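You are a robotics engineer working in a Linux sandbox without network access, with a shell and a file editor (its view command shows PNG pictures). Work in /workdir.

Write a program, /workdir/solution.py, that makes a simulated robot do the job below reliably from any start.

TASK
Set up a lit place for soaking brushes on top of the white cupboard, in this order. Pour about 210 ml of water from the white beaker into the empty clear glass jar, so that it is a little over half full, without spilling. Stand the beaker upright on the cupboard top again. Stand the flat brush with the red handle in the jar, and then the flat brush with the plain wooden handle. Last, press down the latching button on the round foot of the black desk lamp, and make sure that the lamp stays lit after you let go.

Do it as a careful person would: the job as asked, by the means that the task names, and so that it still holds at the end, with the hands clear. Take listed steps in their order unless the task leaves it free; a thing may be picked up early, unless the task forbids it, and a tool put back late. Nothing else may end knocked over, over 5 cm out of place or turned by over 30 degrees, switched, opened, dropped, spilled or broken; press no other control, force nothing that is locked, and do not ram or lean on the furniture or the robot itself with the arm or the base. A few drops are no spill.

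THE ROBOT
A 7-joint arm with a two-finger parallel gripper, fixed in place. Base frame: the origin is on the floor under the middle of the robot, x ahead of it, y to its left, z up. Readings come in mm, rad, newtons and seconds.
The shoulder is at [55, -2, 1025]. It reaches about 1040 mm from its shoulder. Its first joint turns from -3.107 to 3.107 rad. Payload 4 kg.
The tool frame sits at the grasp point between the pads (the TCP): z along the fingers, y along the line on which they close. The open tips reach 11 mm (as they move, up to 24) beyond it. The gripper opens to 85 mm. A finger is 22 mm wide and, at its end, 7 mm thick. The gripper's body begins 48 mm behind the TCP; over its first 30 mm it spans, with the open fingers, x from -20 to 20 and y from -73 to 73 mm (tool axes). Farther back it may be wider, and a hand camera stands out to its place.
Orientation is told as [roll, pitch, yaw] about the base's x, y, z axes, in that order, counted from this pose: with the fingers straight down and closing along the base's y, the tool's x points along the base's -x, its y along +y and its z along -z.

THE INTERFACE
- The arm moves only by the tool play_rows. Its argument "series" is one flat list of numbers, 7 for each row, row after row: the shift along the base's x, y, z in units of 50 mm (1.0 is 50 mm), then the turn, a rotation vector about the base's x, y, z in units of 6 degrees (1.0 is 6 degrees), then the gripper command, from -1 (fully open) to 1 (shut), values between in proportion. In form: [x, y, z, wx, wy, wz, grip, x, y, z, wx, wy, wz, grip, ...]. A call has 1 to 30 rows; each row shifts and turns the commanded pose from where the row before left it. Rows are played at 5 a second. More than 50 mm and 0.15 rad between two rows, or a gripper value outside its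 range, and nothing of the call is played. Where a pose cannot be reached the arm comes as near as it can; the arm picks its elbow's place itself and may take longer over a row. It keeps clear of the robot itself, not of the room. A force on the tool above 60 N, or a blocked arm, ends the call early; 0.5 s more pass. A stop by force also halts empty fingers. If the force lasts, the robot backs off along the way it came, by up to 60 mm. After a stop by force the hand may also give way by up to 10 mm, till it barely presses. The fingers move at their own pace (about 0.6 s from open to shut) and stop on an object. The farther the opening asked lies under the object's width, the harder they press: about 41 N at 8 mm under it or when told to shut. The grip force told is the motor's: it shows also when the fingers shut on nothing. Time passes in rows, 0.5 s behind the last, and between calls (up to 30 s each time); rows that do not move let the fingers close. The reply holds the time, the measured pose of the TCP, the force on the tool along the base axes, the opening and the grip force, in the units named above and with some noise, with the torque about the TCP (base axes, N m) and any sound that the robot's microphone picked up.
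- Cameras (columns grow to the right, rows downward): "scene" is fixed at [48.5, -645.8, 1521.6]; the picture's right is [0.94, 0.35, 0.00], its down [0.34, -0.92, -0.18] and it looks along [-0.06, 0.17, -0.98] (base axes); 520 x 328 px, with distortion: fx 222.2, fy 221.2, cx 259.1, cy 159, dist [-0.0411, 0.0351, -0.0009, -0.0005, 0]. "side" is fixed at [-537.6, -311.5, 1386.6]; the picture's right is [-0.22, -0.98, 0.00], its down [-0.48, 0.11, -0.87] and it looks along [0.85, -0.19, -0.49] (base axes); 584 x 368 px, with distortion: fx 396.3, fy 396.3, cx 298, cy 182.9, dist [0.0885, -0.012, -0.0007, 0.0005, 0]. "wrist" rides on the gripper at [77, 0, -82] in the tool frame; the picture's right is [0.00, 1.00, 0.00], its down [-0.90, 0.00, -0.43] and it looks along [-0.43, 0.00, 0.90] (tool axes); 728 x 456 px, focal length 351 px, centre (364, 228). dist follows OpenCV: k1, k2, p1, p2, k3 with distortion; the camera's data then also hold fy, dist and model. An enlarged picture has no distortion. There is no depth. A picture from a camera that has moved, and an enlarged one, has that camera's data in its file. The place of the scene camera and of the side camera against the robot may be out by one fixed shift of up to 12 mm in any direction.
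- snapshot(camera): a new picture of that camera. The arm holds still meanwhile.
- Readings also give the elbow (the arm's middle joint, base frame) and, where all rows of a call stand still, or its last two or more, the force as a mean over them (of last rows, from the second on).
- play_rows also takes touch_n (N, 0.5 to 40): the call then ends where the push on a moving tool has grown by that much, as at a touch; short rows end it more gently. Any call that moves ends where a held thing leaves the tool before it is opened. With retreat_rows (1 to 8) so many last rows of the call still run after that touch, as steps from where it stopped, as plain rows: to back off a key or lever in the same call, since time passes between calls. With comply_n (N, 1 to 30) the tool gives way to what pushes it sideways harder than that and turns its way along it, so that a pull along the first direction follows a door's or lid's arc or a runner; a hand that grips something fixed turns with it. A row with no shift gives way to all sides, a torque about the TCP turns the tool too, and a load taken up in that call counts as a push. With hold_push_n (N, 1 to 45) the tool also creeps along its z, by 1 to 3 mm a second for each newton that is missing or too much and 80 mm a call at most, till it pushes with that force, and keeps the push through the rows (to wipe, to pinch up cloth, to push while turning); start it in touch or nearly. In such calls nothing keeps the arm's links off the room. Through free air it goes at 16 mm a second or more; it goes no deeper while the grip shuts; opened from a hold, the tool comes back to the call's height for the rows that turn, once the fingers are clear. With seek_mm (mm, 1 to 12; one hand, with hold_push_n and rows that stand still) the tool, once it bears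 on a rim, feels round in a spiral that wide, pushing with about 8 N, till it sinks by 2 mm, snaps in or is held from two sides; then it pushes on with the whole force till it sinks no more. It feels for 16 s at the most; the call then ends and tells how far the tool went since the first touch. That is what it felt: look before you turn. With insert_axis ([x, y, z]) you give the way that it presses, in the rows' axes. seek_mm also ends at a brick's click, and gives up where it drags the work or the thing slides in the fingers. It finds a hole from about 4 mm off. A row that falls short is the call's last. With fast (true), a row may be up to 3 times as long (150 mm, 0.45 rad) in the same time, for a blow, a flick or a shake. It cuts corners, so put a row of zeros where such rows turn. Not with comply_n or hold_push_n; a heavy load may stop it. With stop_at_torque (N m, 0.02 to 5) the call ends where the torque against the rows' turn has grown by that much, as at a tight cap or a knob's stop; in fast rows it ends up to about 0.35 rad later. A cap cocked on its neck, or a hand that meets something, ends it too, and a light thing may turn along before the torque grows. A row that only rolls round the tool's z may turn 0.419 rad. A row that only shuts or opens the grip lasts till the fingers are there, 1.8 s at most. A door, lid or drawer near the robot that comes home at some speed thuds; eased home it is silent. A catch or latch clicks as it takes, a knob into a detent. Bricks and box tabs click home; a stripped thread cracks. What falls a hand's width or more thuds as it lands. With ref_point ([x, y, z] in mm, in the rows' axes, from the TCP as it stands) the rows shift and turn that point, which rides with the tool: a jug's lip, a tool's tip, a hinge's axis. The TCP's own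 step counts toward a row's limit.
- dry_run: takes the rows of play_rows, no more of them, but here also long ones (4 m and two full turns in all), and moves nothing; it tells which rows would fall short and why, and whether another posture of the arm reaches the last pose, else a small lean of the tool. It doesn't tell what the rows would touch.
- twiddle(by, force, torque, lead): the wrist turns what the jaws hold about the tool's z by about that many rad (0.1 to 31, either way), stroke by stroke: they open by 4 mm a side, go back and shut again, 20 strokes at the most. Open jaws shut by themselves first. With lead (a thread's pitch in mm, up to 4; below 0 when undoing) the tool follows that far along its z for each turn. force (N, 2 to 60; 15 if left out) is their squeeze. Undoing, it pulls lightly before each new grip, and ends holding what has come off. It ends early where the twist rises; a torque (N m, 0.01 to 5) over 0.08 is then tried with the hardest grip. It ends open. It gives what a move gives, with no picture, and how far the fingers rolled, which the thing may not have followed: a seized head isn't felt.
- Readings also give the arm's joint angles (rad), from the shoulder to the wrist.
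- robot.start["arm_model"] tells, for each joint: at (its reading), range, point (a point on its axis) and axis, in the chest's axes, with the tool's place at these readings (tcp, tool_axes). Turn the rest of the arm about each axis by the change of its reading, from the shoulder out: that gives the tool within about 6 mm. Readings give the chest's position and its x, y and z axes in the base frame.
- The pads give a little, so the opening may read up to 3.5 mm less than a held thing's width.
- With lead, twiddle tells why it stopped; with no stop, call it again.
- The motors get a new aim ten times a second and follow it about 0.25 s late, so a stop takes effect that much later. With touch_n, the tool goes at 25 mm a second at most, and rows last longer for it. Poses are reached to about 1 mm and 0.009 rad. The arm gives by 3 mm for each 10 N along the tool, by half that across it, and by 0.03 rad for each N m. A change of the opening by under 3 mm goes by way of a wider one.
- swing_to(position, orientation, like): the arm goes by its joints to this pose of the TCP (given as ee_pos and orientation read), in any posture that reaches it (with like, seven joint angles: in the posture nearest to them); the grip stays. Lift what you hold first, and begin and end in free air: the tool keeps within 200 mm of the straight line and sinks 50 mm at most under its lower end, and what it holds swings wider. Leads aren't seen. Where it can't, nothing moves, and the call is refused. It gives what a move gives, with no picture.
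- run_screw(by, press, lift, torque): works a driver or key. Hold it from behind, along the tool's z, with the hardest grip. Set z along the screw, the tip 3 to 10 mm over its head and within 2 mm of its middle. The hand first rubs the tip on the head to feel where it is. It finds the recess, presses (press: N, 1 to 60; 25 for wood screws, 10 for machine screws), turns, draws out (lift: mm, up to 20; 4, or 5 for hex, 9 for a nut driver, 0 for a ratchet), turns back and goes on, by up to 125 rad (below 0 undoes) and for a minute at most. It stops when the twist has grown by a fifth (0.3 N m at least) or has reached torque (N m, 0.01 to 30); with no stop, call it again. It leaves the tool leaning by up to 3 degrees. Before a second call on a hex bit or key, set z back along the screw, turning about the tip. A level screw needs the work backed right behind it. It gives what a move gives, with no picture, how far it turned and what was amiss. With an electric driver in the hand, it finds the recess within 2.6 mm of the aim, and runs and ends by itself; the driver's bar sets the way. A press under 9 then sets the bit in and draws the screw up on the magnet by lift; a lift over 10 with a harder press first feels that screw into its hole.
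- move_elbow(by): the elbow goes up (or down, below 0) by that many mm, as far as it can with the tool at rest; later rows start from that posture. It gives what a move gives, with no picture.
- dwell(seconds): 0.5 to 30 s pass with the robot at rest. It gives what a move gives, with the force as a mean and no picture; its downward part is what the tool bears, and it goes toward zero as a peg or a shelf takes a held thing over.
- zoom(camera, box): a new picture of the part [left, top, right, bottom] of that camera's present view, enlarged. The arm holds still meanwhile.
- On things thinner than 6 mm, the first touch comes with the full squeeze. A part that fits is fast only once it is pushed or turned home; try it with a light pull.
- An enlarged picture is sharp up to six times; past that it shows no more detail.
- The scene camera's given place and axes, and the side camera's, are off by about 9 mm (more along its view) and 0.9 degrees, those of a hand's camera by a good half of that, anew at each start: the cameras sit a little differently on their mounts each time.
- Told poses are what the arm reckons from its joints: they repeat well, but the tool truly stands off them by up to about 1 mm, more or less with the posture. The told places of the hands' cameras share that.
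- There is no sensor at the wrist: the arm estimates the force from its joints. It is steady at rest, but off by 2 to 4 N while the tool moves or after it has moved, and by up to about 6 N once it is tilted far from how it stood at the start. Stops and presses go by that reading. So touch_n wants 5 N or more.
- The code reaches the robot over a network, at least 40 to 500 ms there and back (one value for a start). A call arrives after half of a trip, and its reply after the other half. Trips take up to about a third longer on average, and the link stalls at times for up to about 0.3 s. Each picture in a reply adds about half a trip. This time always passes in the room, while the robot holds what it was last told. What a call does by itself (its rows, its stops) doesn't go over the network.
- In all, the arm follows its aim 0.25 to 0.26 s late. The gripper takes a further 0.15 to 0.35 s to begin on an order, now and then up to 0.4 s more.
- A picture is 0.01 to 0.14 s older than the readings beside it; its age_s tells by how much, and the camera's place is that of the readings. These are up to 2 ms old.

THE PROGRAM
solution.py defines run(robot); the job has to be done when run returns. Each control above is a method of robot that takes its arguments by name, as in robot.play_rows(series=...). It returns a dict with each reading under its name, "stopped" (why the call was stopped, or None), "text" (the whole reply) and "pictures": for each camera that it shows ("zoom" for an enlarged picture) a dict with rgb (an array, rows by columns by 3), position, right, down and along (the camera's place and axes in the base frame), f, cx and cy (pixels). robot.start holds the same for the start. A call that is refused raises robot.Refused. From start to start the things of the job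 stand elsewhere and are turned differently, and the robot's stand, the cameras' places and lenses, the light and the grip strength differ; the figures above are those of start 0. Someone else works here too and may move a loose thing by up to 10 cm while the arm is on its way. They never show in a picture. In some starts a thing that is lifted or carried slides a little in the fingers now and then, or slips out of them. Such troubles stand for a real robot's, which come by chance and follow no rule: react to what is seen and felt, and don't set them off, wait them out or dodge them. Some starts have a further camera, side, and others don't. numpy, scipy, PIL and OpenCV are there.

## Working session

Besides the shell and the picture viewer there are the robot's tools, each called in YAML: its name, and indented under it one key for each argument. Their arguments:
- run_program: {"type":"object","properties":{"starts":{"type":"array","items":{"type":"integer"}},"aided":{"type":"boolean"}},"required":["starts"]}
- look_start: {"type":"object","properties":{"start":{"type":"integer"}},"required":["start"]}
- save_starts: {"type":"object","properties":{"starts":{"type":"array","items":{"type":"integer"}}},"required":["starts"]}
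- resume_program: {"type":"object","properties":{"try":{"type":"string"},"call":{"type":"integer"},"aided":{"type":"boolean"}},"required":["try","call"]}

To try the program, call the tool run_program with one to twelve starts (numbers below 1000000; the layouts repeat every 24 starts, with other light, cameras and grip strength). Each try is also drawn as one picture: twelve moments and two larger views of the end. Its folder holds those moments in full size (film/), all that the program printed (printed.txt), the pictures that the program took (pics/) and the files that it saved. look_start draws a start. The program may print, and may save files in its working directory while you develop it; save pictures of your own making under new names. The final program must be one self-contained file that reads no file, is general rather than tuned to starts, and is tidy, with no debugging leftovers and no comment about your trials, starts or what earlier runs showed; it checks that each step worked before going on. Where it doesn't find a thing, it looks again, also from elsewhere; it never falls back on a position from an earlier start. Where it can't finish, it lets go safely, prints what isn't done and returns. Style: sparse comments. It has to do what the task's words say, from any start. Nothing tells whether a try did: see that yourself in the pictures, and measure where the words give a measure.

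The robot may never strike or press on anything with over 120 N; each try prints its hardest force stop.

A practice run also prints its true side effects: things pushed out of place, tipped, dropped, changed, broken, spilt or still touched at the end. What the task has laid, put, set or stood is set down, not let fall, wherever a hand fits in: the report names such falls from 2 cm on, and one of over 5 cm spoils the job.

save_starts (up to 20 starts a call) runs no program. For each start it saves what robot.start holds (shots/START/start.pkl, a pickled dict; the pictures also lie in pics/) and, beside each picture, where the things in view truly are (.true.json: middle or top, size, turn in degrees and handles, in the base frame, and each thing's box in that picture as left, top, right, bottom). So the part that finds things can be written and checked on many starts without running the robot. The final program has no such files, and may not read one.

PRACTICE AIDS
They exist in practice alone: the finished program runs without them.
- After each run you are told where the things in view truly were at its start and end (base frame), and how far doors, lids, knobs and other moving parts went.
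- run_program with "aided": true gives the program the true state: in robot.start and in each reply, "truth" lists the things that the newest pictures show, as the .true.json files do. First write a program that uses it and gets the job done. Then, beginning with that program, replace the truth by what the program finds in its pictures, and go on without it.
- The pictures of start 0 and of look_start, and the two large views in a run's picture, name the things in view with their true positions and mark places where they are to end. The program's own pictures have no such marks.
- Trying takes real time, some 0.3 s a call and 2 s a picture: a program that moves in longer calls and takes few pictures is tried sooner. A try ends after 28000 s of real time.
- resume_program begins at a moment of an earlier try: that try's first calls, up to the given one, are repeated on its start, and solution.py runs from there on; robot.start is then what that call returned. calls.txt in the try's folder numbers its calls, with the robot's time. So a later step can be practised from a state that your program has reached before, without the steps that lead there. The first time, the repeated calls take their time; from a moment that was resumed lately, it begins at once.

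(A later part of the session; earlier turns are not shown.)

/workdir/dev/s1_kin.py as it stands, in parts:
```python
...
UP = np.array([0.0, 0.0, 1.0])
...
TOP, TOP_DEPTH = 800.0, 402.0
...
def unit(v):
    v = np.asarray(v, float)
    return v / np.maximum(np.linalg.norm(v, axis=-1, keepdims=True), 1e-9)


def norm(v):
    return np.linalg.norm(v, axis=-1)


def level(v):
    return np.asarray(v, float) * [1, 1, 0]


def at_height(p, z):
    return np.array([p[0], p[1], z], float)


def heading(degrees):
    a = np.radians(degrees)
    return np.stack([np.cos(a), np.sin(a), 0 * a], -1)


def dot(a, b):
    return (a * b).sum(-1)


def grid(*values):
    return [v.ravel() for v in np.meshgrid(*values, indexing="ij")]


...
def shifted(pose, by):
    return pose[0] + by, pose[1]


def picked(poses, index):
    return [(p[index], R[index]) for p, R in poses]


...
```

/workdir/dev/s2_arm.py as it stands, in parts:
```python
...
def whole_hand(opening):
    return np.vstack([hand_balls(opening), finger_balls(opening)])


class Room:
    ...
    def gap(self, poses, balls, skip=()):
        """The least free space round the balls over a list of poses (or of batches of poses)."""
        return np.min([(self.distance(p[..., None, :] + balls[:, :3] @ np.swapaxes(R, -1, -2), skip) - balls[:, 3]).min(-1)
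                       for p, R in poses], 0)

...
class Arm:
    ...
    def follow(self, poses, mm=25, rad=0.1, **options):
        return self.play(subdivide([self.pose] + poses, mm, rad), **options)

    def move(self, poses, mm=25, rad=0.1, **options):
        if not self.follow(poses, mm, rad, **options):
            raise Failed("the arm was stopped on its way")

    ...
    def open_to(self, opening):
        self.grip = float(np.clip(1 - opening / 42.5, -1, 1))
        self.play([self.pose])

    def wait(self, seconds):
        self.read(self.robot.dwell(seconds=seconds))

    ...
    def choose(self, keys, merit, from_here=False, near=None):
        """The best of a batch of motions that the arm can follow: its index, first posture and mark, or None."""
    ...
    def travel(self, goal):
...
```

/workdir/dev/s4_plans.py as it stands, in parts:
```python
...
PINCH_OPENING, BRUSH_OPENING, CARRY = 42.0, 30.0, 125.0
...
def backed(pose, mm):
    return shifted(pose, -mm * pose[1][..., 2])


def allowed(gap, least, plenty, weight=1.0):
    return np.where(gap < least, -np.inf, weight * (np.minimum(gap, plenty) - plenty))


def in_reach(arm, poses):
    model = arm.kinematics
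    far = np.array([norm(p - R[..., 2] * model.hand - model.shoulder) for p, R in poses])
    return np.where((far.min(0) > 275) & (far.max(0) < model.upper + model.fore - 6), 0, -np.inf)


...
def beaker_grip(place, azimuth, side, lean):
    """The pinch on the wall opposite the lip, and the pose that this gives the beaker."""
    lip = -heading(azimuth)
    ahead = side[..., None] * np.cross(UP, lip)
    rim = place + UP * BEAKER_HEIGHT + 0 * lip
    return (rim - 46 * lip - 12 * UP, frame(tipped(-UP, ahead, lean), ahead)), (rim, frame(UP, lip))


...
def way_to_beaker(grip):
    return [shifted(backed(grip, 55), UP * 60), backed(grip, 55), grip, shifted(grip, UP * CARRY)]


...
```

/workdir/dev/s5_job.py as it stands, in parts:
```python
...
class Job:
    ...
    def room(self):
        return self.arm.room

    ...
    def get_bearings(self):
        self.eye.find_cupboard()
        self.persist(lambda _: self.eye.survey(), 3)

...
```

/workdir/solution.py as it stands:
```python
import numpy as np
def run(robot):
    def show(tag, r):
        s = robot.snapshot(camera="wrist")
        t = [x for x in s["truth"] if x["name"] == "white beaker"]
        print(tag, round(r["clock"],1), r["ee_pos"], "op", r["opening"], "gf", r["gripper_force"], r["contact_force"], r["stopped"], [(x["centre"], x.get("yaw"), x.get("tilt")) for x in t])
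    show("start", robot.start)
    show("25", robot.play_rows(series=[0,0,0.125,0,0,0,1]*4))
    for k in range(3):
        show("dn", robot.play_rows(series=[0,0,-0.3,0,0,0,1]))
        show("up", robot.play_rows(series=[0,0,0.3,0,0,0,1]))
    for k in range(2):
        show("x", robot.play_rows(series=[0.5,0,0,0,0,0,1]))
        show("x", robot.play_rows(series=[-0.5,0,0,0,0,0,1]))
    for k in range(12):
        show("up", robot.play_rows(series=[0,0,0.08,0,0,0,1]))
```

```bash
cd /workdir/runs; for s in 133 136 125; do echo == $s; grep -v -E "search_ring|= find |> find |pic |search_b|spot " 019_start$s/out.txt | cut -c1-220 | sed -n '/> stand_brush red/,/press_button/p' | grep -v -E "op (29|30)\.[0-9] $" ; done; grep -l "left the tool" 01[6-9]*/out.txt
```

```text
== 133
  126 > stand_brush red
  126  > fetch red
  131   = plan_brush ([478.06  52.25 805.   -> ((140,12,0,1),[-0.13  0.79  0.    0.99 -0.1   1.56 -0.47],-16.12) 
  131   > pick red (140,12,0,1) [-0.13  0.79  0.    0.99 -0.1   1.56 -0.47]
  144    play_rows call 65 at [597.6 -30.9 825.7] F [-0.6, 0.9, 0.8] op 30.1 stopped in row 10: the force on the tool changed by as much as was asked; the commanded pose now lies on the row's line, as far along as the to
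  146    play_rows call 67 at [597.8 -30.9 827.7] F [-0.4, 0.8, -0.6] op 9.4 
  151  > insert red
  156    TRUTH red flat brush [561.0, -6.0, 805.0] -> [393.0, -269.0, 1018.0] 60.0 45
  156   = brush_in_hand V21 ([ 385.1 -283.2 10 -> (([-137.54    0.96   53.79],R),0.88) 
  160   TRUTH red flat brush [393.0, -269.0, 1018.0] -> [301.0, -431.0, 1021.0] 61.0 62
  160   = brush_in_hand V22 ([ 300.5 -432.8 10 -> (([-138.01    1.23   55.01],R),0.87) 
  162   play_rows call 75 at [ 301.1 -432.1 1073. ] F [0.5, 0.1, -0.6] op 9.4 
  167   play_rows call 76 at [ 310.8 -413.8  955.4] F [2.7, 0.5, -0.1] op 9.4 
  171   play_rows call 77 at [ 310.5 -414.9  941.6] F [2.1, 0.8, -0.2] op 9.4 stopped in row 11: the force on the tool changed by as much as was asked; the commanded pose now lies on the row's line, as far along as the t
  172   play_rows call 78 at [ 310.7 -414.8  943.1] F [1.9, 0.6, -0.7] op 9.4 
  176   TRUTH red flat brush [301.0, -431.0, 1021.0] -> [311.0, -411.0, 886.0] 58.0 55
  176  = insert  -> V23 1.4s
  176  > standing red (V23)
  179   = search_standing (V23,V24) red [ 323.73 -> (([ 340.78 -360.49  805.  ],[ 280.39 -458.03  968.83]),0.88) 
  179  = standing  -> ([ 340.78 -360.49  805.  ],[ 280.39 -458.03  968.83]) 
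  179 > stand_brush wood
  179  > fetch wood
  182   = plan_brush ([ 538.14 -315.9   805 -> ((150,20,8,1),[-0.08  0.78  0.    1.06  0.38  1.38  0.94],-37.50) 
  182   > pick wood (150,20,8,1) [-0.08  0.78  0.    1.06  0.38  1.38  0.94]
  193    TRUTH wooden paste brush [595.0, -233.0, 805.0] -> [550.0, -273.0, 805.0] -127.0 3
  193    ! pick Failed('the wooden brush has been moved')
  193   ! fetch Failed('the wooden brush has been moved')
  193  > recover 
  198  > fetch wood
  203   = plan_brush ([ 488.13 -354.15  805 -> ((150,30,0,1),[-0.11  0.92  0.    0.86  0.45  1.64  1.01],-30.63) 
  203   > pick wood (150,30,0,1) [-0.11  0.92  0.    0.86  0.45  1.64  1.01]
  217    play_rows call 103 at [ 585.7 -223.   826.3] F [0.5, 0.9, 1.0] op 30.1 stopped in row 10: the force on the tool changed by as much as was asked; the commanded pose now lies on the row's line, as far along as the
  219    play_rows call 105 at [ 585.9 -223.1  828.7] F [0.7, 0.7, -1.4] op 9.4 
  224   play_rows call 107 at [ 594.5 -211.7  983.9] F [0.9, 0.8, -1.6] op 0.0  heard: thud
  224  > insert wood
  225    swing_to call 108 at [ 594.7 -211.7  983.7] F [1.0, 0.9, -1.4] op 0.0 the held thing left the tool; the commanded pose is now the measured one
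  225    ! find Failed('the arm was stopped on its way')
  225   ! insert Failed('the arm was stopped on its way')
  225  > recover 
  228  > fetch wood
  233    TRUTH wooden paste brush [549.0, -274.0, 805.0] -> [556.0, -254.0, 805.0] -120.0 0
  233   = plan_brush ([ 506.46 -341.55  805 -> ((150,20,0,1),[-0.16  0.77  0.    1.06  0.33  1.44  1.14],-24.69) 
  233   > pick wood (150,20,0,1) [-0.16  0.77  0.    1.06  0.33  1.44  1.14]
  247    play_rows call 118 at [ 585.8 -204.1  826.2] F [0.3, 0.6, 2.9] op 30.1 stopped in row 9: the force on the tool changed by as much as was asked; the commanded pose now lies on the row's line, as far along as the 
  250    play_rows call 120 at [ 585.8 -204.1  828.4] F [0.3, 0.8, 0.5] op 9.4 
  254  > insert wood
  260    TRUTH wooden paste brush [556.0, -254.0, 805.0] -> [291.0, -313.0, 1053.0] 157.0 29
  260   = brush_in_hand V32 ([ 336.1 -324.7 10 -> (([-140.85   -0.4    77.57],R),0.60) 
  265   REFUSED swing_to it found no way there; nothing moved
  272   TRUTH wooden paste brush [291.0, -313.0, 1053.0] -> [295.0, -392.0, 1031.0] 2.0 94
  272   = brush_in_hand V33 ([ 268.  -391.9 10 -> (([-142.06   -0.31   78.22],R),0.76) 
  273   play_rows call 131 at [ 268.3 -391.8 1088.5] F [0.0, 1.1, -4.1] op 9.4 
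  279   play_rows call 132 at [ 268.4 -392.   972.2] F [-0.4, 1.1, -2.0] op 9.4 
  282   play_rows call 133 at [ 268.4 -391.8  961.7] F [-0.1, 0.2, -0.2] op 9.4 stopped in row 11: the force on the tool changed by as much as was asked; the commanded pose now lies on the row's line, as far along as the
  283   play_rows call 134 at [ 268.4 -391.8  962.3] F [-0.1, 0.2, -2.0] op 9.4 
  287   TRUTH wooden paste brush [295.0, -392.0, 1031.0] -> [292.0, -392.0, 905.0] -1.0 95
  287  = insert  -> V34 1.4s
  287  > standing wood (V34)
  291   = search_standing (V34,V35) wood [ 322.2 -> (([ 324.83 -391.63  805.  ],[ 284.66 -390.87 1000.92]),0.85) 
  291  = standing  -> ([ 324.83 -391.63  805.  ],[ 284.66 -390.87 1000.92]) 
  291 > press_button 11
== 136
  125 > stand_brush red
  125  > fetch red
  129   = plan_brush ([544.68  36.45 805.   -> ((140,12,0,1),[-0.28  0.78  0.    1.   -0.16  1.5  -0.83],-18.46) 
  129   > pick red (140,12,0,1) [-0.28  0.78  0.    1.   -0.16  1.5  -0.83]
  143    play_rows call 63 at [607.8 -95.  825.1] F [-0.2, -0.6, -0.6] op 30.0 stopped in row 11: the force on the tool changed by as much as was asked; the commanded pose now lies on the row's line, as far along as the 
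  145    play_rows call 65 at [608.1 -95.2 827.3] F [0.4, -0.2, -2.0] op 9.8 
  150  > insert red
  154    TRUTH red flat brush [588.0, -54.0, 805.0] -> [453.0, -350.0, 1023.0] 51.0 43
  154   = brush_in_hand V21 ([ 435.6 -362.5 10 -> (([-138.11    0.77   53.58],R),0.88) 
  159   TRUTH red flat brush [453.0, -350.0, 1023.0] -> [367.0, -502.0, 1023.0] 30.0 64
  159   = brush_in_hand V22 ([ 358.3 -495.7 10 -> (([-138.49    0.82   53.82],R),0.82) 
  161   play_rows call 73 at [ 358.5 -495.4 1073.3] F [0.6, -1.1, -5.6] op 9.8 
  166   play_rows call 74 at [ 375.8 -485.7  956.7] F [-0.7, -2.3, -3.8] op 9.8 
  170   play_rows call 75 at [ 375.1 -486.4  942.4] F [-1.7, -2.4, -1.5] op 9.8 
  171   play_rows call 76 at [ 375.3 -486.   942.3] F [-1.0, -2.6, -3.0] op 9.8 
  175   TRUTH red flat brush [367.0, -502.0, 1023.0] -> [387.0, -491.0, 886.0] 34.0 55
  175  = insert  -> V23 1.4s
  175  > standing red (V23)
  179   = search_standing (V23,V24) red [ 406.52 -> (([ 434.64 -457.58  805.  ],[ 339.84 -521.31  969.16]),0.90) 
  179  = standing  -> ([ 434.64 -457.58  805.  ],[ 339.84 -521.31  969.16]) 
  179 > stand_brush wood
  179  > fetch wood
  183   = plan_brush ([ 454.35 -370.72  805 -> None 
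  183   = plan_brush ([ 491.46 -387.98  805 -> ((150,30,0,1),[-0.14  0.84  0.    1.03  0.48  1.5   1.1 ],-14.97) 
  183   = plan_relay ([ 454.35 -370.72  805 -> ((85,0,8,-1),[-0.57  0.65  0.    1.24  0.11  1.16 -2.4 ],([ 491.46 -387.98  805.  ],R)) 
  183   > pick wood (85,0,8,-1) [-0.57  0.65  0.    1.24  0.11  1.16 -2.4 ]
  199    play_rows call 89 at [ 535.9 -349.7  826.1] F [0.9, -1.0, -0.5] op 30.0 stopped in row 10: the force on the tool changed by as much as was asked; the commanded pose now lies on the row's line, as far along as th
  202    play_rows call 91 at [ 536.4 -349.1  826. ] F [0.7, -1.4, -1.7] op 0.0 
  202    ! pick Failed('the fingers have missed the wooden brush')
  202   ! fetch Failed('the fingers have missed the wooden brush')
  202  > recover 
  208  > fetch wood
  212    TRUTH wooden paste brush [553.0, -350.0, 805.0] -> [602.0, -277.0, 805.0] -180.0 3
  215   = plan_brush ([ 501.02 -276.92  805 -> None 
  215   = plan_brush ([ 519.74 -359.69  805 -> ((150,20,0,1),[-0.18  0.82  0.    0.97  0.33  1.48  1.18],-19.01) 
  215   = plan_relay ([ 501.02 -276.92  805 -> ((85,0,0,-1),[-0.49  0.75  0.    1.03  0.    1.36 -2.65],([ 519.74 -359.69  805.  ],R)) 
  215   > pick wood (85,0,0,-1) [-0.49  0.75  0.    1.03  0.    1.36 -2.65]
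  231    play_rows call 104 at [ 585.6 -277.1  823.3] F [2.2, -0.3, -0.2] op 30.0 stopped in row 11: the force on the tool changed by as much as was asked; the commanded pose now lies on the row's line, as far along as t
  234    play_rows call 106 at [ 585.4 -276.8  824.5] F [1.9, -0.5, -1.4] op 9.8 
  236   > lay ([ 519.74 -359.69  805.  ],R)
  241    play_rows call 109 at [ 561.8 -286.1  831.7] F [2.1, 2.9, -0.9] op 9.4 
  244    play_rows call 110 at [ 562.4 -285.8  824.3] F [0.9, 1.5, 0.5] op 9.4 
  252    TRUTH wooden paste brush [602.0, -277.0, 805.0] -> [571.0, -271.0, 805.0] -120.0 2
  252   = plan_brush ([ 519.68 -357.95  805 -> ((150,20,0,1),[-0.18  0.82  0.    0.97  0.33  1.48  1.17],-19.03) 
  252   > pick wood (150,20,0,1) [-0.18  0.82  0.    0.97  0.33  1.48  1.17]
  269    play_rows call 120 at [ 600.  -220.   825.9] F [0.2, -0.4, -2.4] op 30.0 stopped in row 11: the force on the tool changed by as much as was asked; the commanded pose now lies on the row's line, as far along as t
  272    play_rows call 122 at [ 600.  -220.2  827.2] F [0.3, -0.7, -3.3] op 9.8 
  276  > insert wood
  279    swing_to call 125 at [ 664.6 -137.8 1105.4] F [2.3, -0.2, 4.7] op 0.0 the held thing left the tool; the commanded pose is now the measured one
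  279    ! find Failed('the arm was stopped on its way')
  279   ! insert Failed('the arm was stopped on its way')
  279  > recover 
  282  > fetch wood
  287    TRUTH wooden paste brush [571.0, -271.0, 805.0] -> [611.0, -241.0, 805.0] -124.0 3
  289   = plan_brush ([ 553.24 -323.58  805 -> ((150,20,0,1),[-0.13  0.97  0.    0.66  0.31  1.67  1.11],-26.96) 
  289   > pick wood (150,20,0,1) [-0.13  0.97  0.    0.66  0.31  1.67  1.11]
  303    play_rows call 137 at [ 642.8 -191.3  826. ] F [-1.0, -0.6, -1.9] op 30.0 stopped in row 11: the force on the tool changed by as much as was asked; the commanded pose now lies on the row's line, as far along as 
  306    play_rows call 139 at [ 642.9 -191.4  827. ] F [-0.5, -0.9, -3.4] op 9.8 
  310  > insert wood
  319    REFUSED swing_to it found no way there; nothing moved
  326    TRUTH wooden paste brush [611.0, -241.0, 805.0] -> [407.0, -308.0, 975.0] 91.0 71
  326   = brush_in_hand V35 ([ 406.6 -321.1 10 -> (([-92.87   0.2  116.89],R),0.45) 
  332   TRUTH wooden paste brush [407.0, -308.0, 975.0] -> [405.0, -474.0, 1019.0] 105.0 66
  332   = brush_in_hand V36 ([ 410.  -491.5 10 -> (([-92.11   0.4  118.34],R),0.56) 
  334   play_rows call 151 at [ 410.  -491.3 1080.3] F [1.8, 0.2, -2.5] op 9.4 
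  338   play_rows call 152 at [ 410.8 -492.4 1019. ] F [1.5, -1.0, -1.8] op 9.4 stopped in row 10: the force on the tool changed by as much as was asked; the commanded pose now lies on the row's line, as far along as the
  338   ! insert Failed('the wooden brush has met something in the jar')
  338  > recover 
  342  > insert wood
  345    REFUSED swing_to it found no way there; nothing moved
  355    TRUTH wooden paste brush [405.0, -474.0, 1019.0] -> [288.0, -382.0, 1019.0] 163.0 53
  355   = brush_in_hand V37 ([ 322.6 -391.9 10 -> (([-149.54   -0.49   67.18],R),0.63) 
  355   REFUSED swing_to it found no way there; nothing moved
  364   swing_to call 163 at [ 457.2 -402.4 1139.3] F [2.7, 0.6, -0.6] op 0.0 the held thing left the tool; the commanded pose is now the measured one heard: thud
  364   ! insert Failed('the arm was stopped on its way')
  364  > recover 
  367  > standing wood ()
  372   TRUTH wooden paste brush [288.0, -382.0, 1019.0] -> [261.0, -376.0, 805.0] -13.0 178
  372   = search_standing (V38) wood [ 406.09 -4 -> (([ 379.83 -498.    805.  ],[ 383.5  -408.53  983.83]),0.03) 
  381   = search_standing (V38,V39) wood [ 405.0 -> (([ 382.13 -496.7   805.  ],[ 383.58 -408.13  984.32]),0.02) 
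  387   = search_standing (V39,V40) wood [ 405.9 -> (([ 434.59 -470.19  805.  ],[ 341.49 -428.93  977.13]),0.04) 
  387  > fetch wood
  399    > sweep (wood) -70
  408    = sweep  -> (V43,V44,V45) 
  415   = plan_brush ([ 358. -397.  805.],R -> ((150,30,0,1),[-1.72  0.23  0.    2.1  -0.69  0.89 -1.17],-26.23) 
  415   > pick wood (150,30,0,1) [-1.72  0.23  0.    2.1  -0.69  0.89 -1.17]
  429    play_rows call 190 at [ 198.  -360.6  825.9] F [2.5, 1.1, 1.2] op 30.0 stopped in row 9: the force on the tool changed by as much as was asked; the commanded pose now lies on the row's line, as far along as the 
  431    play_rows call 192 at [ 198.6 -360.9  826.7] F [3.1, 1.1, 0.3] op 9.8 
  436  > insert wood
  442    TRUTH wooden paste brush [261.0, -376.0, 805.0] -> [384.0, -362.0, 1013.0] 144.0 122
  442   = brush_in_hand V48 ([ 410.4 -368.3 10 -> (([-123.49    0.02  112.38],R),0.62) 
  449   REFUSED swing_to it found no way there; nothing moved
  454   TRUTH wooden paste brush [384.0, -362.0, 1013.0] -> [384.0, -463.0, 1030.0] -29.0 85
  454   = brush_in_hand V49 ([ 360.6 -449.8 10 -> (([-121.26   -0.11  116.57],R),0.51) 
  456   play_rows call 204 at [ 361.4 -450.2 1095.3] F [2.5, -0.3, -0.9] op 9.8 
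  462   play_rows call 205 at [ 361.4 -450.1  978.2] F [1.4, 0.4, 0.1] op 9.8 
  465   play_rows call 206 at [ 361.6 -450.6  969.9] F [2.6, 0.7, -0.6] op 9.8 stopped in row 10: the force on the tool changed by as much as was asked; the commanded pose now lies on the row's line, as far along as the 
  466   play_rows call 207 at [ 360.6 -449.5  970.4] F [2.3, 0.6, -2.6] op 9.8 
  470   TRUTH wooden paste brush [384.0, -463.0, 1030.0] -> [379.0, -460.0, 904.0] -30.0 83
  470  = insert  -> V50 1.6s
  470  > standing wood (V50)
  473   = search_standing (V50,V51) wood [ 405.3 -> (([ 419.04 -484.27  805.  ],[ 371.51 -455.7   997.16]),0.71) 
  473  = standing  -> ([ 419.04 -484.27  805.  ],[ 371.51 -455.7   997.16]) 
  473 > press_button 11
== 125
  120 > stand_brush red
  120  > fetch red
  124   = plan_brush ([ 580.47 -110.3   805 -> None 
  124   = plan_brush ([651.46 -81.28 805.   -> ((150,20,0,1),[-0.6   0.94  0.    0.72 -0.32  1.63 -1.14],-11.71) 
  124   = plan_relay ([ 580.47 -110.3   805 -> ((140,0,0,1),[-0.46  0.99 -0.5   0.63  0.41  1.58 -0.58],([651.46 -81.28 805.  ],R)) 
  124   > pick red (140,0,0,1) [-0.46  0.99 -0.5   0.63  0.41  1.58 -0.58]
  140    play_rows call 64 at [ 683.4 -205.4  823.3] F [-1.5, 0.0, 0.4] op 29.9 stopped in row 11: the force on the tool changed by as much as was asked; the commanded pose now lies on the row's line, as far along as the
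  143    play_rows call 66 at [ 683.3 -205.6  825.5] F [-1.6, 0.1, 0.0] op 9.5 
  144   > lay ([651.46 -81.28 805.  ],R)
  150    play_rows call 69 at [ 627.5 -219.8  831.5] F [-1.2, -0.1, 0.5] op 9.5 
  152    play_rows call 70 at [ 627.9 -219.9  824.9] F [-2.1, -0.8, 3.2] op 9.5 
  162    TRUTH red flat brush [654.0, -180.0, 805.0] -> [635.0, -182.0, 805.0] 80.0 4
  162   = plan_brush ([651.36 -82.02 805.   -> ((150,20,0,1),[-0.6   0.94  0.    0.72 -0.32  1.63 -1.14],-11.05) 
  162   > pick red (150,20,0,1) [-0.6   0.94  0.    0.72 -0.32  1.63 -1.14]
  170    TRUTH red flat brush [635.0, -182.0, 805.0] -> [681.0, -110.0, 805.0] 75.0 3
  170    ! pick Failed('the red brush has been moved')
  170   ! fetch Failed('the red brush has been moved')
  170  > recover 
  176  > fetch red
  183   = plan_brush ([706.61 -12.85 805.   -> ((150,20,0,1),[-0.47  0.9   0.    0.81 -0.34  1.51 -1.33],-7.64) 
  183   > pick red (150,20,0,1) [-0.47  0.9   0.    0.81 -0.34  1.51 -1.33]
  200    play_rows call 91 at [ 664.  -165.8  825.7] F [-1.3, 0.6, 0.1] op 29.9 stopped in row 11: the force on the tool changed by as much as was asked; the commanded pose now lies on the row's line, as far along as the
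  202    play_rows call 93 at [ 664.3 -165.6  827.5] F [-0.9, 0.6, 0.8] op 9.5 
  207  > insert red
  211    TRUTH red flat brush [681.0, -110.0, 805.0] -> [495.0, -437.0, 1006.0] 59.0 52
  211   = brush_in_hand V26 ([ 484.9 -452.4 10 -> (([-144.82    0.65   78.18],R),0.74) 
  215   TRUTH red flat brush [495.0, -437.0, 1006.0] -> [401.0, -600.0, 1025.0] 58.0 63
  215   = brush_in_hand V27 ([ 397.2 -605.1 10 -> (([-144.43    0.72   77.92],R),0.74) 
  217   play_rows call 101 at [ 397.2 -605.1 1087.6] F [-1.7, -1.8, -0.1] op 9.5 
  223   play_rows call 102 at [ 407.2 -587.4  969.8] F [-1.4, -0.7, -0.2] op 9.5 
  226   play_rows call 103 at [ 406.7 -587.9  955.7] F [-2.2, -1.4, 3.2] op 9.5 
  227   play_rows call 104 at [ 408.  -587.1  955.4] F [-2.8, -1.0, 2.1] op 9.5 
  232   TRUTH red flat brush [401.0, -600.0, 1025.0] -> [410.0, -580.0, 886.0] 57.0 55
  232  = insert  -> V28 1.3s
  232  > standing red (V28)
  234   = search_standing (V28,V29) red [ 423.57 -> (([ 441.79 -528.63  805.  ],[ 379.33 -624.04  969.3 ]),0.78) 
  234  = standing  -> ([ 441.79 -528.63  805.  ],[ 379.33 -624.04  969.3 ]) 
  234 > stand_brush wood
  234  > fetch wood
  238   = plan_brush ([ 618.06 -461.18  805 -> ((130,20,0,1),[-0.42  1.08 -0.5   0.49  0.78  1.67  1.45],-39.65) 
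  238   > pick wood (130,20,0,1) [-0.42  1.08 -0.5   0.49  0.78  1.67  1.45]
  257    play_rows call 118 at [ 662.9 -330.2  825.4] F [-0.1, -0.6, 1.2] op 30.3 stopped in row 11: the force on the tool changed by as much as was asked; the commanded pose now lies on the row's line, as far along as t
  259    play_rows call 120 at [ 663.1 -330.1  827.7] F [-1.0, -2.2, -0.5] op 9.5 
  264  > insert wood
  264    REFUSED swing_to it found no way there; nothing moved
  270    TRUTH wooden paste brush [651.0, -368.0, 805.0] -> [358.0, -447.0, 1021.0] 121.0 53
  270   = brush_in_hand V32 ([ 360.5 -450.5 10 -> (([-121.67   -0.55   71.2 ],R),0.77) 
  277   TRUTH wooden paste brush [358.0, -447.0, 1021.0] -> [440.0, -576.0, 1031.0] 139.0 84
  277   = brush_in_hand V33 ([ 427.5 -562.1 10 -> (([-122.28   -0.52   70.97],R),0.72) 
  279   play_rows call 129 at [ 427.3 -562.4 1070.7] F [-1.6, 0.2, 0.3] op 9.5 
  284   play_rows call 130 at [ 427.3 -562.5  953.9] F [-2.9, 1.3, 0.1] op 9.5 
  287   play_rows call 131 at [ 427.9 -563.   944.4] F [-2.4, 0.8, 1.7] op 9.5 stopped in row 11: the force on the tool changed by as much as was asked; the commanded pose now lies on the row's line, as far along as the 
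  288   play_rows call 132 at [ 427.5 -562.7  945.5] F [-3.3, 0.1, 0.6] op 9.5 
  293   TRUTH wooden paste brush [440.0, -576.0, 1031.0] -> [447.0, -582.0, 903.0] 138.0 79
  293  = insert  -> V34 1.2s
  293  > standing wood (V34)
  298   = search_standing (V34,V35) wood [ 422.8 -> (([ 425.14 -559.09  805.  ],[ 461.58 -595.04  998.34]),0.78) 
  298  = standing  -> ([ 425.14 -559.09  805.  ],[ 461.58 -595.04  998.34]) 
  298 > press_button 11
017_start113/out.txt
018_start126/out.txt
019_start128/out.txt
019_start133/out.txt
019_start136/out.txt
```

```bash
cd /workdir/dev; cat > x_slip.py <<'EOF'

def run(robot):
    job = Job(robot); job.get_bearings(); arm, room = job.arm, job.room
    def truth():
        t = [x for x in robot.snapshot(camera="wrist")["truth"] if x["name"] == "white beaker"]
        return (np.array(t[0]["centre"], float), t[0].get("tilt")) if t else (np.full(3, np.nan), 0)
    home = room.places["beaker"].copy()
    for lean, depth in SCHEDULE:
        az, side = grid(np.arange(0, 360, 15), (-1, 1))
        def grips(az, side):
            g, b = beaker_grip(room.places["beaker"], az, side, lean + 0.0 * az)
            return shifted(g, UP * (12 - depth))
        keys = way_to_beaker(grips(az, side))
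        i, q, _ = arm.choose(keys, allowed(room.gap(keys, whole_hand(PINCH_OPENING), ("beaker",)), 5, 25, 1.5) + in_reach(arm, keys))
        arm.open_to(PINCH_OPENING); arm.travel(q)
        way = picked(keys, i); g = way[2]
        arm.move(way[:2], 20); arm.move([g], 8); arm.open_to(0)
        arm.move([shifted(g, UP * 25)], 8)
        c, tilt = truth(); rel = c - arm.measured[0]; op = arm.opening
        print("grip", lean, depth, "op", op, "tilt", tilt, "gf", robot.dwell(seconds=0.5)["gripper_force"])
        inward = room.along * 50
        for k in range(4):
            for by in (UP * 125, UP * 125 + inward, UP * 60 + inward, UP * 125, UP * 40):
                ok = arm.follow([shifted(g, by)], 20)
                if not ok or arm.opening < 1:
                    print("  LOST", k, by); return
                if abs(arm.opening - op) > 0.5 or by[2] == 40:
                    c, tilt = truth(); now = c - arm.measured[0]
                    if norm(now - rel) > 1.8: print("  slid", k, (now - rel).round(0), "op", op, "->", arm.opening, "tilt", tilt)
                    rel, op = now, arm.opening
        arm.follow([shifted(g, -UP * 5)], 3, touch_n=8)
        arm.open_to(PINCH_OPENING); arm.move([backed(arm.pose, 70)], 15)
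        room.places["beaker"] = at_height(truth()[0], TOP)
EOF
(cat s1_kin.py s2_arm.py s3_see.py s4_plans.py s5_job.py x_slip.py; echo "SCHEDULE=[(0,18),(12,16),(0,18),(12,16),(25,12),(35,12)]") > ../solution.py
```

```text
(no output)
```

run_program:
  starts: [128,113,126,133,136,123]
  aided: true

```text
start 128: the program ran to its end; ended at 184 s after 132 calls; force stops 0; side effects: beaker tipped; spilled 347 ml or g; beaker was dropped, not set down; something was spilt; picture: runs/023_start128/film.png
truly, at the start (base frame, mm): white beaker middle [62.0, -482.0, 860.0], turned 166.0 degrees; water jar middle [209.0, -627.0, 847.0], turned -168.0 degrees; supply cupboard top top [400.0, -498.0, 800.0], turned 180.0 degrees; red flat brush middle [466.0, -482.0, 805.0], turned -71.0 degrees; water jar top [209.0, -627.0, 805.0], turned -168.0 degrees; wooden paste brush middle [349.0, -590.0, 805.0], turned -80.0 degrees; desk lamp switch middle [603.0, -558.0, 822.0], slid to -0.0 (shut 0.0, open 2.0)
truly, at the end (base frame, mm): white beaker middle [-75.0, -560.0, 45.0], turned -29.0 degrees; water jar middle [209.0, -627.0, 847.0], turned -168.0 degrees; supply cupboard top top [400.0, -498.0, 800.0], turned 180.0 degrees; red flat brush middle [466.0, -482.0, 805.0], turned -71.0 degrees; water jar top [209.0, -627.0, 805.0], turned -168.0 degrees; wooden paste brush middle [349.0, -590.0, 805.0], turned -80.0 degrees; desk lamp switch middle [603.0, -558.0, 822.0], slid to -0.0 (shut 0.0, open 2.0); paint rag middle [275.0, -434.0, 801.0], its own corners [[171.0, -332.0, 801.0], [170.0, -527.0, 801.0], [366.0, -529.0, 801.0], [368.0, -335.0, 802.0]], 100% lying open
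truly, parts that move: desk lamp switch slides from 0 (shut) to 2 (open) mm: -0 at the start, -0 to -0 on the way, -0 at the end; right supply cupboard door turns from 0 (shut) to 108 (open) degrees: 0 at the start, 0 to 0 on the way, 0 at the end
grip 0 18 op 4.5 tilt 4 gf 22.7
grip 12 16 op 5.9 tilt 3 gf 25.1
grip 0 18 op 4.5 tilt 4 gf 23.8
  slid 1 [ 0.  0. -4.] op 4.5 -> 3.8 tilt 4
grip 12 16 op 5.6 tilt 2 gf 25.3
  LOST 0 [  0.   0. 125.]

start 113: the program ran to its end; ended at 48 s after 24 calls; force stops 0; side effects: spilled 16 ml or g; beaker was dropped, not set down; something was spilt; picture: runs/023_start113/film.png
truly, at the start (base frame, mm): white beaker middle [407.0, -493.0, 860.0], turned 171.0 degrees; water jar middle [594.0, -476.0, 847.0], turned 11.0 degrees; supply cupboard top top [600.0, -246.0, 800.0], turned -135.0 degrees; red flat brush middle [682.0, -211.0, 805.0], turned -28.0 degrees; water jar top [594.0, -476.0, 805.0], turned 11.0 degrees; wooden paste brush middle [612.0, -294.0, 805.0], turned 141.0 degrees; desk lamp switch middle [786.0, -144.0, 822.0], slid to -0.0 (shut 0.0, open 2.0)
truly, at the end (base frame, mm): white beaker middle [341.0, -469.0, 860.0], turned 171.0 degrees; water jar middle [594.0, -476.0, 847.0], turned 11.0 degrees; supply cupboard top top [600.0, -246.0, 800.0], turned -135.0 degrees; red flat brush middle [682.0, -211.0, 805.0], turned -28.0 degrees; water jar top [594.0, -476.0, 805.0], turned 11.0 degrees; wooden paste brush middle [612.0, -294.0, 805.0], turned 141.0 degrees; paint rag middle [467.0, -289.0, 801.0], its own corners [[321.0, -290.0, 801.0], [457.0, -429.0, 801.0], [598.0, -291.0, 801.0], [464.0, -153.0, 802.0]], 100% lying open
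truly, parts that move: desk lamp switch slides from 0 (shut) to 2 (open) mm: -0 at the start, -0 to -0 on the way, -0 at the end; right supply cupboard door turns from 0 (shut) to 108 (open) degrees: 0 at the start, 0 to 0 on the way, 0 at the end
grip 0 18 op 5.3 tilt 4 gf 22.9
  LOST 0 [  0.   0. 125.]

start 126: the program ran to its end; ended at 50 s after 24 calls; force stops 0; side effects: spilled 13 ml or g; something was spilt; picture: runs/023_start126/film.png
truly, at the start (base frame, mm): white beaker middle [392.0, -418.0, 860.0], turned -11.0 degrees; water jar middle [538.0, -529.0, 847.0], turned 51.0 degrees; supply cupboard top top [635.0, -210.0, 800.0], turned -135.0 degrees; red flat brush middle [608.0, -85.0, 805.0], turned -45.0 degrees; water jar top [538.0, -529.0, 805.0], turned 51.0 degrees; wooden paste brush middle [578.0, -125.0, 805.0], turned 137.0 degrees; desk lamp switch middle [821.0, -109.0, 822.0], slid to -0.0 (shut 0.0, open 2.0); paint rag middle [502.0, -254.0, 801.0], its own corners [[356.0, -255.0, 801.0], [493.0, -393.0, 801.0], [634.0, -256.0, 802.0], [498.0, -118.0, 802.0]], 100% lying open
truly, at the end (base frame, mm): white beaker middle [306.0, -405.0, 860.0], turned 43.0 degrees; water jar middle [538.0, -529.0, 847.0], turned 51.0 degrees; supply cupboard top top [635.0, -210.0, 800.0], turned -135.0 degrees; red flat brush middle [608.0, -85.0, 805.0], turned -45.0 degrees; water jar top [538.0, -529.0, 805.0], turned 51.0 degrees; wooden paste brush middle [578.0, -125.0, 805.0], turned 137.0 degrees; paint rag middle [502.0, -254.0, 801.0], its own corners [[356.0, -255.0, 801.0], [493.0, -393.0, 801.0], [634.0, -256.0, 802.0], [498.0, -118.0, 802.0]], 100% lying open
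truly, parts that move: desk lamp switch slides from 0 (shut) to 2 (open) mm: -0 at the start, -0 to -0 on the way, -0 at the end; right supply cupboard door turns from 0 (shut) to 108 (open) degrees: 0 at the start, 0 to 0 on the way, 0 at the end
grip 0 18 op 5.3 tilt 4 gf 23.7
  LOST 0 [  0.   0. 125.]

start 133: the program ran to its end; ended at 266 s after 170 calls; force stops 0; side effects: something was spilt; picture: runs/023_start133/film.png
truly, at the start (base frame, mm): white beaker middle [192.0, -228.0, 860.0], turned -79.0 degrees; water jar middle [324.0, -392.0, 847.0], turned -79.0 degrees; supply cupboard top top [529.0, -104.0, 800.0], turned -135.0 degrees; red flat brush middle [561.0, -6.0, 805.0], turned 145.0 degrees; water jar top [324.0, -392.0, 805.0], turned -79.0 degrees; wooden paste brush middle [595.0, -233.0, 805.0], turned -124.0 degrees; desk lamp switch middle [715.0, -3.0, 822.0], slid to -0.0 (shut 0.0, open 2.0)
truly, at the end (base frame, mm): white beaker middle [236.0, -332.0, 860.0], turned -5.0 degrees; water jar middle [324.0, -392.0, 847.0], turned -79.0 degrees; supply cupboard top top [529.0, -104.0, 800.0], turned -135.0 degrees; red flat brush middle [561.0, -6.0, 805.0], turned 145.0 degrees; water jar top [324.0, -392.0, 805.0], turned -79.0 degrees; wooden paste brush middle [595.0, -233.0, 805.0], turned -124.0 degrees; desk lamp switch middle [715.0, -3.0, 822.0], slid to -0.0 (shut 0.0, open 2.0); paint rag middle [396.0, -148.0, 801.0], its own corners [[250.0, -149.0, 801.0], [387.0, -287.0, 801.0], [528.0, -150.0, 802.0], [391.0, -12.0, 802.0]], 100% lying open
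truly, parts that move: desk lamp switch slides from 0 (shut) to 2 (open) mm: -0 at the start, -0 to -0 on the way, -0 at the end; right supply cupboard door turns from 0 (shut) to 108 (open) degrees: 0 at the start, 0 to 0 on the way, 0 at the end
grip 0 18 op 4.9 tilt 4 gf 35.9
grip 12 16 op 4.9 tilt 3 gf 36.0
  slid 2 [-2. -2. -1.] op 4.9 -> 4.5 tilt 5
grip 0 18 op 5.2 tilt 4 gf 35.8
grip 12 16 op 5.6 tilt 3 gf 37.1
  slid 2 [-3. -1. -1.] op 5.6 -> 5.2 tilt 4
grip 25 12 op 6.3 tilt 2 gf 37.9
  LOST 0 [  0.   0. 125.]

start 136: the program ran to its end; ended at 385 s after 234 calls; force stops 0; side effects: none; picture: runs/023_start136/film.png
truly, at the start (base frame, mm): white beaker middle [258.0, -269.0, 860.0], turned -3.0 degrees; water jar middle [407.0, -479.0, 847.0], turned 123.0 degrees; supply cupboard top top [564.0, -140.0, 800.0], turned -135.0 degrees; red flat brush middle [588.0, -54.0, 805.0], turned 116.0 degrees; wooden paste brush middle [553.0, -350.0, 805.0], turned -168.0 degrees; desk lamp switch middle [750.0, -38.0, 822.0], slid to -0.0 (shut 0.0, open 2.0); paint rag middle [431.0, -183.0, 801.0], its own corners [[285.0, -184.0, 801.0], [422.0, -323.0, 801.0], [563.0, -186.0, 802.0], [427.0, -47.0, 802.0]], 100% lying open
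truly, at the end (base frame, mm): white beaker middle [263.0, -303.0, 860.0], turned 35.0 degrees; water jar middle [407.0, -479.0, 847.0], turned 123.0 degrees; supply cupboard top top [564.0, -140.0, 800.0], turned -135.0 degrees; red flat brush middle [588.0, -54.0, 805.0], turned 116.0 degrees; wooden paste brush middle [553.0, -350.0, 805.0], turned -168.0 degrees; desk lamp switch middle [750.0, -38.0, 822.0], slid to -0.0 (shut 0.0, open 2.0); paint rag middle [431.0, -183.0, 801.0], its own corners [[285.0, -184.0, 801.0], [422.0, -323.0, 801.0], [563.0, -186.0, 802.0], [427.0, -47.0, 802.0]], 100% lying open
truly, parts that move: desk lamp switch slides from 0 (shut) to 2 (open) mm: -0 at the start, -0 to -0 on the way, -0 at the end; right supply cupboard door turns from 0 (shut) to 108 (open) degrees: 0 at the start, 0 to 0 on the way, 0 at the end
grip 0 18 op 4.3 tilt 4 gf 34.0
grip 12 16 op 5.1 tilt 3 gf 35.8
grip 0 18 op 5.1 tilt 4 gf 34.7
  slid 1 [-1. -0. -2.] op 4.3 -> 3.5 tilt 4
  slid 2 [ 1. -1. -9.] op 3.5 -> 3.5 tilt 4
grip 12 16 op 5.9 tilt 2 gf 36.5
  slid 1 [ 0. -2. -1.] op 5.9 -> 5.5 tilt 3
grip 25 12 op 6.2 tilt 2 gf 36.3
  slid 0 [-2. -3. -2.] op 6.2 -> 6.2 tilt 4
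grip 35 12 op 8.2 tilt 3 gf 37.5
  slid 1 [-2. -2.  0.] op 8.2 -> 7.0 tilt 5

start 123: the program ran to its end; ended at 332 s after 232 calls; force stops 0; side effects: none; picture: runs/023_start123/film.png
truly, at the start (base frame, mm): white beaker middle [383.0, -505.0, 860.0], turned 106.0 degrees; water jar middle [578.0, -457.0, 847.0], turned 2.0 degrees; supply cupboard top top [600.0, -246.0, 800.0], turned -135.0 degrees; red flat brush middle [573.0, -120.0, 805.0], turned -45.0 degrees; water jar top [578.0, -457.0, 805.0], turned 2.0 degrees; wooden paste brush middle [613.0, -290.0, 805.0], turned 127.0 degrees; desk lamp switch middle [786.0, -144.0, 822.0], slid to -0.0 (shut 0.0, open 2.0)
truly, at the end (base frame, mm): white beaker middle [391.0, -529.0, 860.0], turned 142.0 degrees; water jar middle [578.0, -457.0, 847.0], turned 2.0 degrees; supply cupboard top top [600.0, -246.0, 800.0], turned -135.0 degrees; red flat brush middle [573.0, -120.0, 805.0], turned -45.0 degrees; water jar top [578.0, -457.0, 805.0], turned 2.0 degrees; wooden paste brush middle [613.0, -290.0, 805.0], turned 127.0 degrees; paint rag middle [466.0, -289.0, 801.0], its own corners [[320.0, -290.0, 801.0], [457.0, -429.0, 801.0], [598.0, -292.0, 802.0], [462.0, -153.0, 802.0]], 100% lying open
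truly, parts that move: desk lamp switch slides from 0 (shut) to 2 (open) mm: -0 at the start, -0 to -0 on the way, -0 at the end; right supply cupboard door turns from 0 (shut) to 108 (open) degrees: 0 at the start, 0 to 0 on the way, 0 at the end
grip 0 18 op 4.9 tilt 4 gf 20.4
  slid 3 [-1.  0. -4.] op 4.9 -> 4.1 tilt 4
grip 12 16 op 6.1 tilt 3 gf 21.4
  slid 1 [-0. -2. -2.] op 6.1 -> 5.5 tilt 4
grip 0 18 op 5.2 tilt 4 gf 20.4
  slid 0 [ 1.  1. -2.] op 5.2 -> 5.2 tilt 4
grip 12 16 op 4.9 tilt 0 gf 20.2
  slid 0 [ 9. -1. -6.] op 4.9 -> 4.9 tilt 9
grip 25 12 op 6.7 tilt 3 gf 21.6
  slid 2 [-0. -3. -1.] op 6.7 -> 6.4 tilt 5
  slid 3 [ 1. -1.  1.] op 6.4 -> 6.4 tilt 5
grip 35 12 op 8.4 tilt 3 gf 21.7
  slid 0 [-0. -4. -3.] op 8.4 -> 7.2 tilt 4
```

```bash
cd /workdir/dev; cat > x_slip.py <<'EOF'

def run(robot):
    job = Job(robot); job.get_bearings(); arm, room = job.arm, job.room
    def truth():
        t = [x for x in robot.snapshot(camera="wrist")["truth"] if x["name"] == "white beaker"]
        return (np.array(t[0]["centre"], float), t[0].get("tilt")) if t else (np.full(3, np.nan), 0)
    for lean, depth in SCHEDULE:
        az, side = grid(np.arange(0, 360, 15), (-1, 1))
        def grips(az, side):
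            g, b = beaker_grip(room.places["beaker"], az, side, lean + 0.0 * az)
            return shifted(g, UP * (12 - depth))
        keys = way_to_beaker(grips(az, side))
        inward = unit(level(room.places["foot"] + room.out * 90 - room.places["beaker"]))
        i, q, _ = arm.choose(keys, allowed(room.gap(keys, whole_hand(PINCH_OPENING), ("beaker",)), 5, 25, 1.5) + in_reach(arm, keys) + 30 * dot(heading(az), inward))
        arm.open_to(PINCH_OPENING); arm.travel(q)
        way = picked(keys, i); g = way[2]
        arm.move(way[:2], 20); arm.move([g], 12); arm.open_to(0)
        arm.move([shifted(g, UP * 25)], 8)
        c, tilt = truth(); rel = c - arm.measured[0]; op = arm.opening
        ok = arm.follow([shifted(g, UP * 125)], 20) and arm.follow([shifted(g, UP * 125 + inward * 30), shifted(g, UP * 125), shifted(g, UP * 45)], 20)
        lost = not ok or arm.opening < 1
        if lost: arm.wait(2)
        c, t2 = truth(); now = c - arm.measured[0]
        print("grip", lean, depth, "op", op, arm.opening, "tilt", tilt, t2, "LOST" if lost else "", (now - rel).round(0) if norm(now - rel) > 1.8 else "")
        if lost:
            arm.open_to(PINCH_OPENING)
            if not abs(c[2] - 860) < 2: return
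        else:
            arm.follow([shifted(g, -UP * 5)], 4, touch_n=8)
            arm.open_to(PINCH_OPENING); arm.move([backed(arm.pose, 80)], 20)
            c = truth()[0]
        room.places["beaker"] = at_height(c, TOP)
EOF
(cat s1_kin.py s2_arm.py s3_see.py s4_plans.py s5_job.py x_slip.py; echo "SCHEDULE=[(0,36),(0,24)]*6") > ../solution.py
```

```text
(no output)
```

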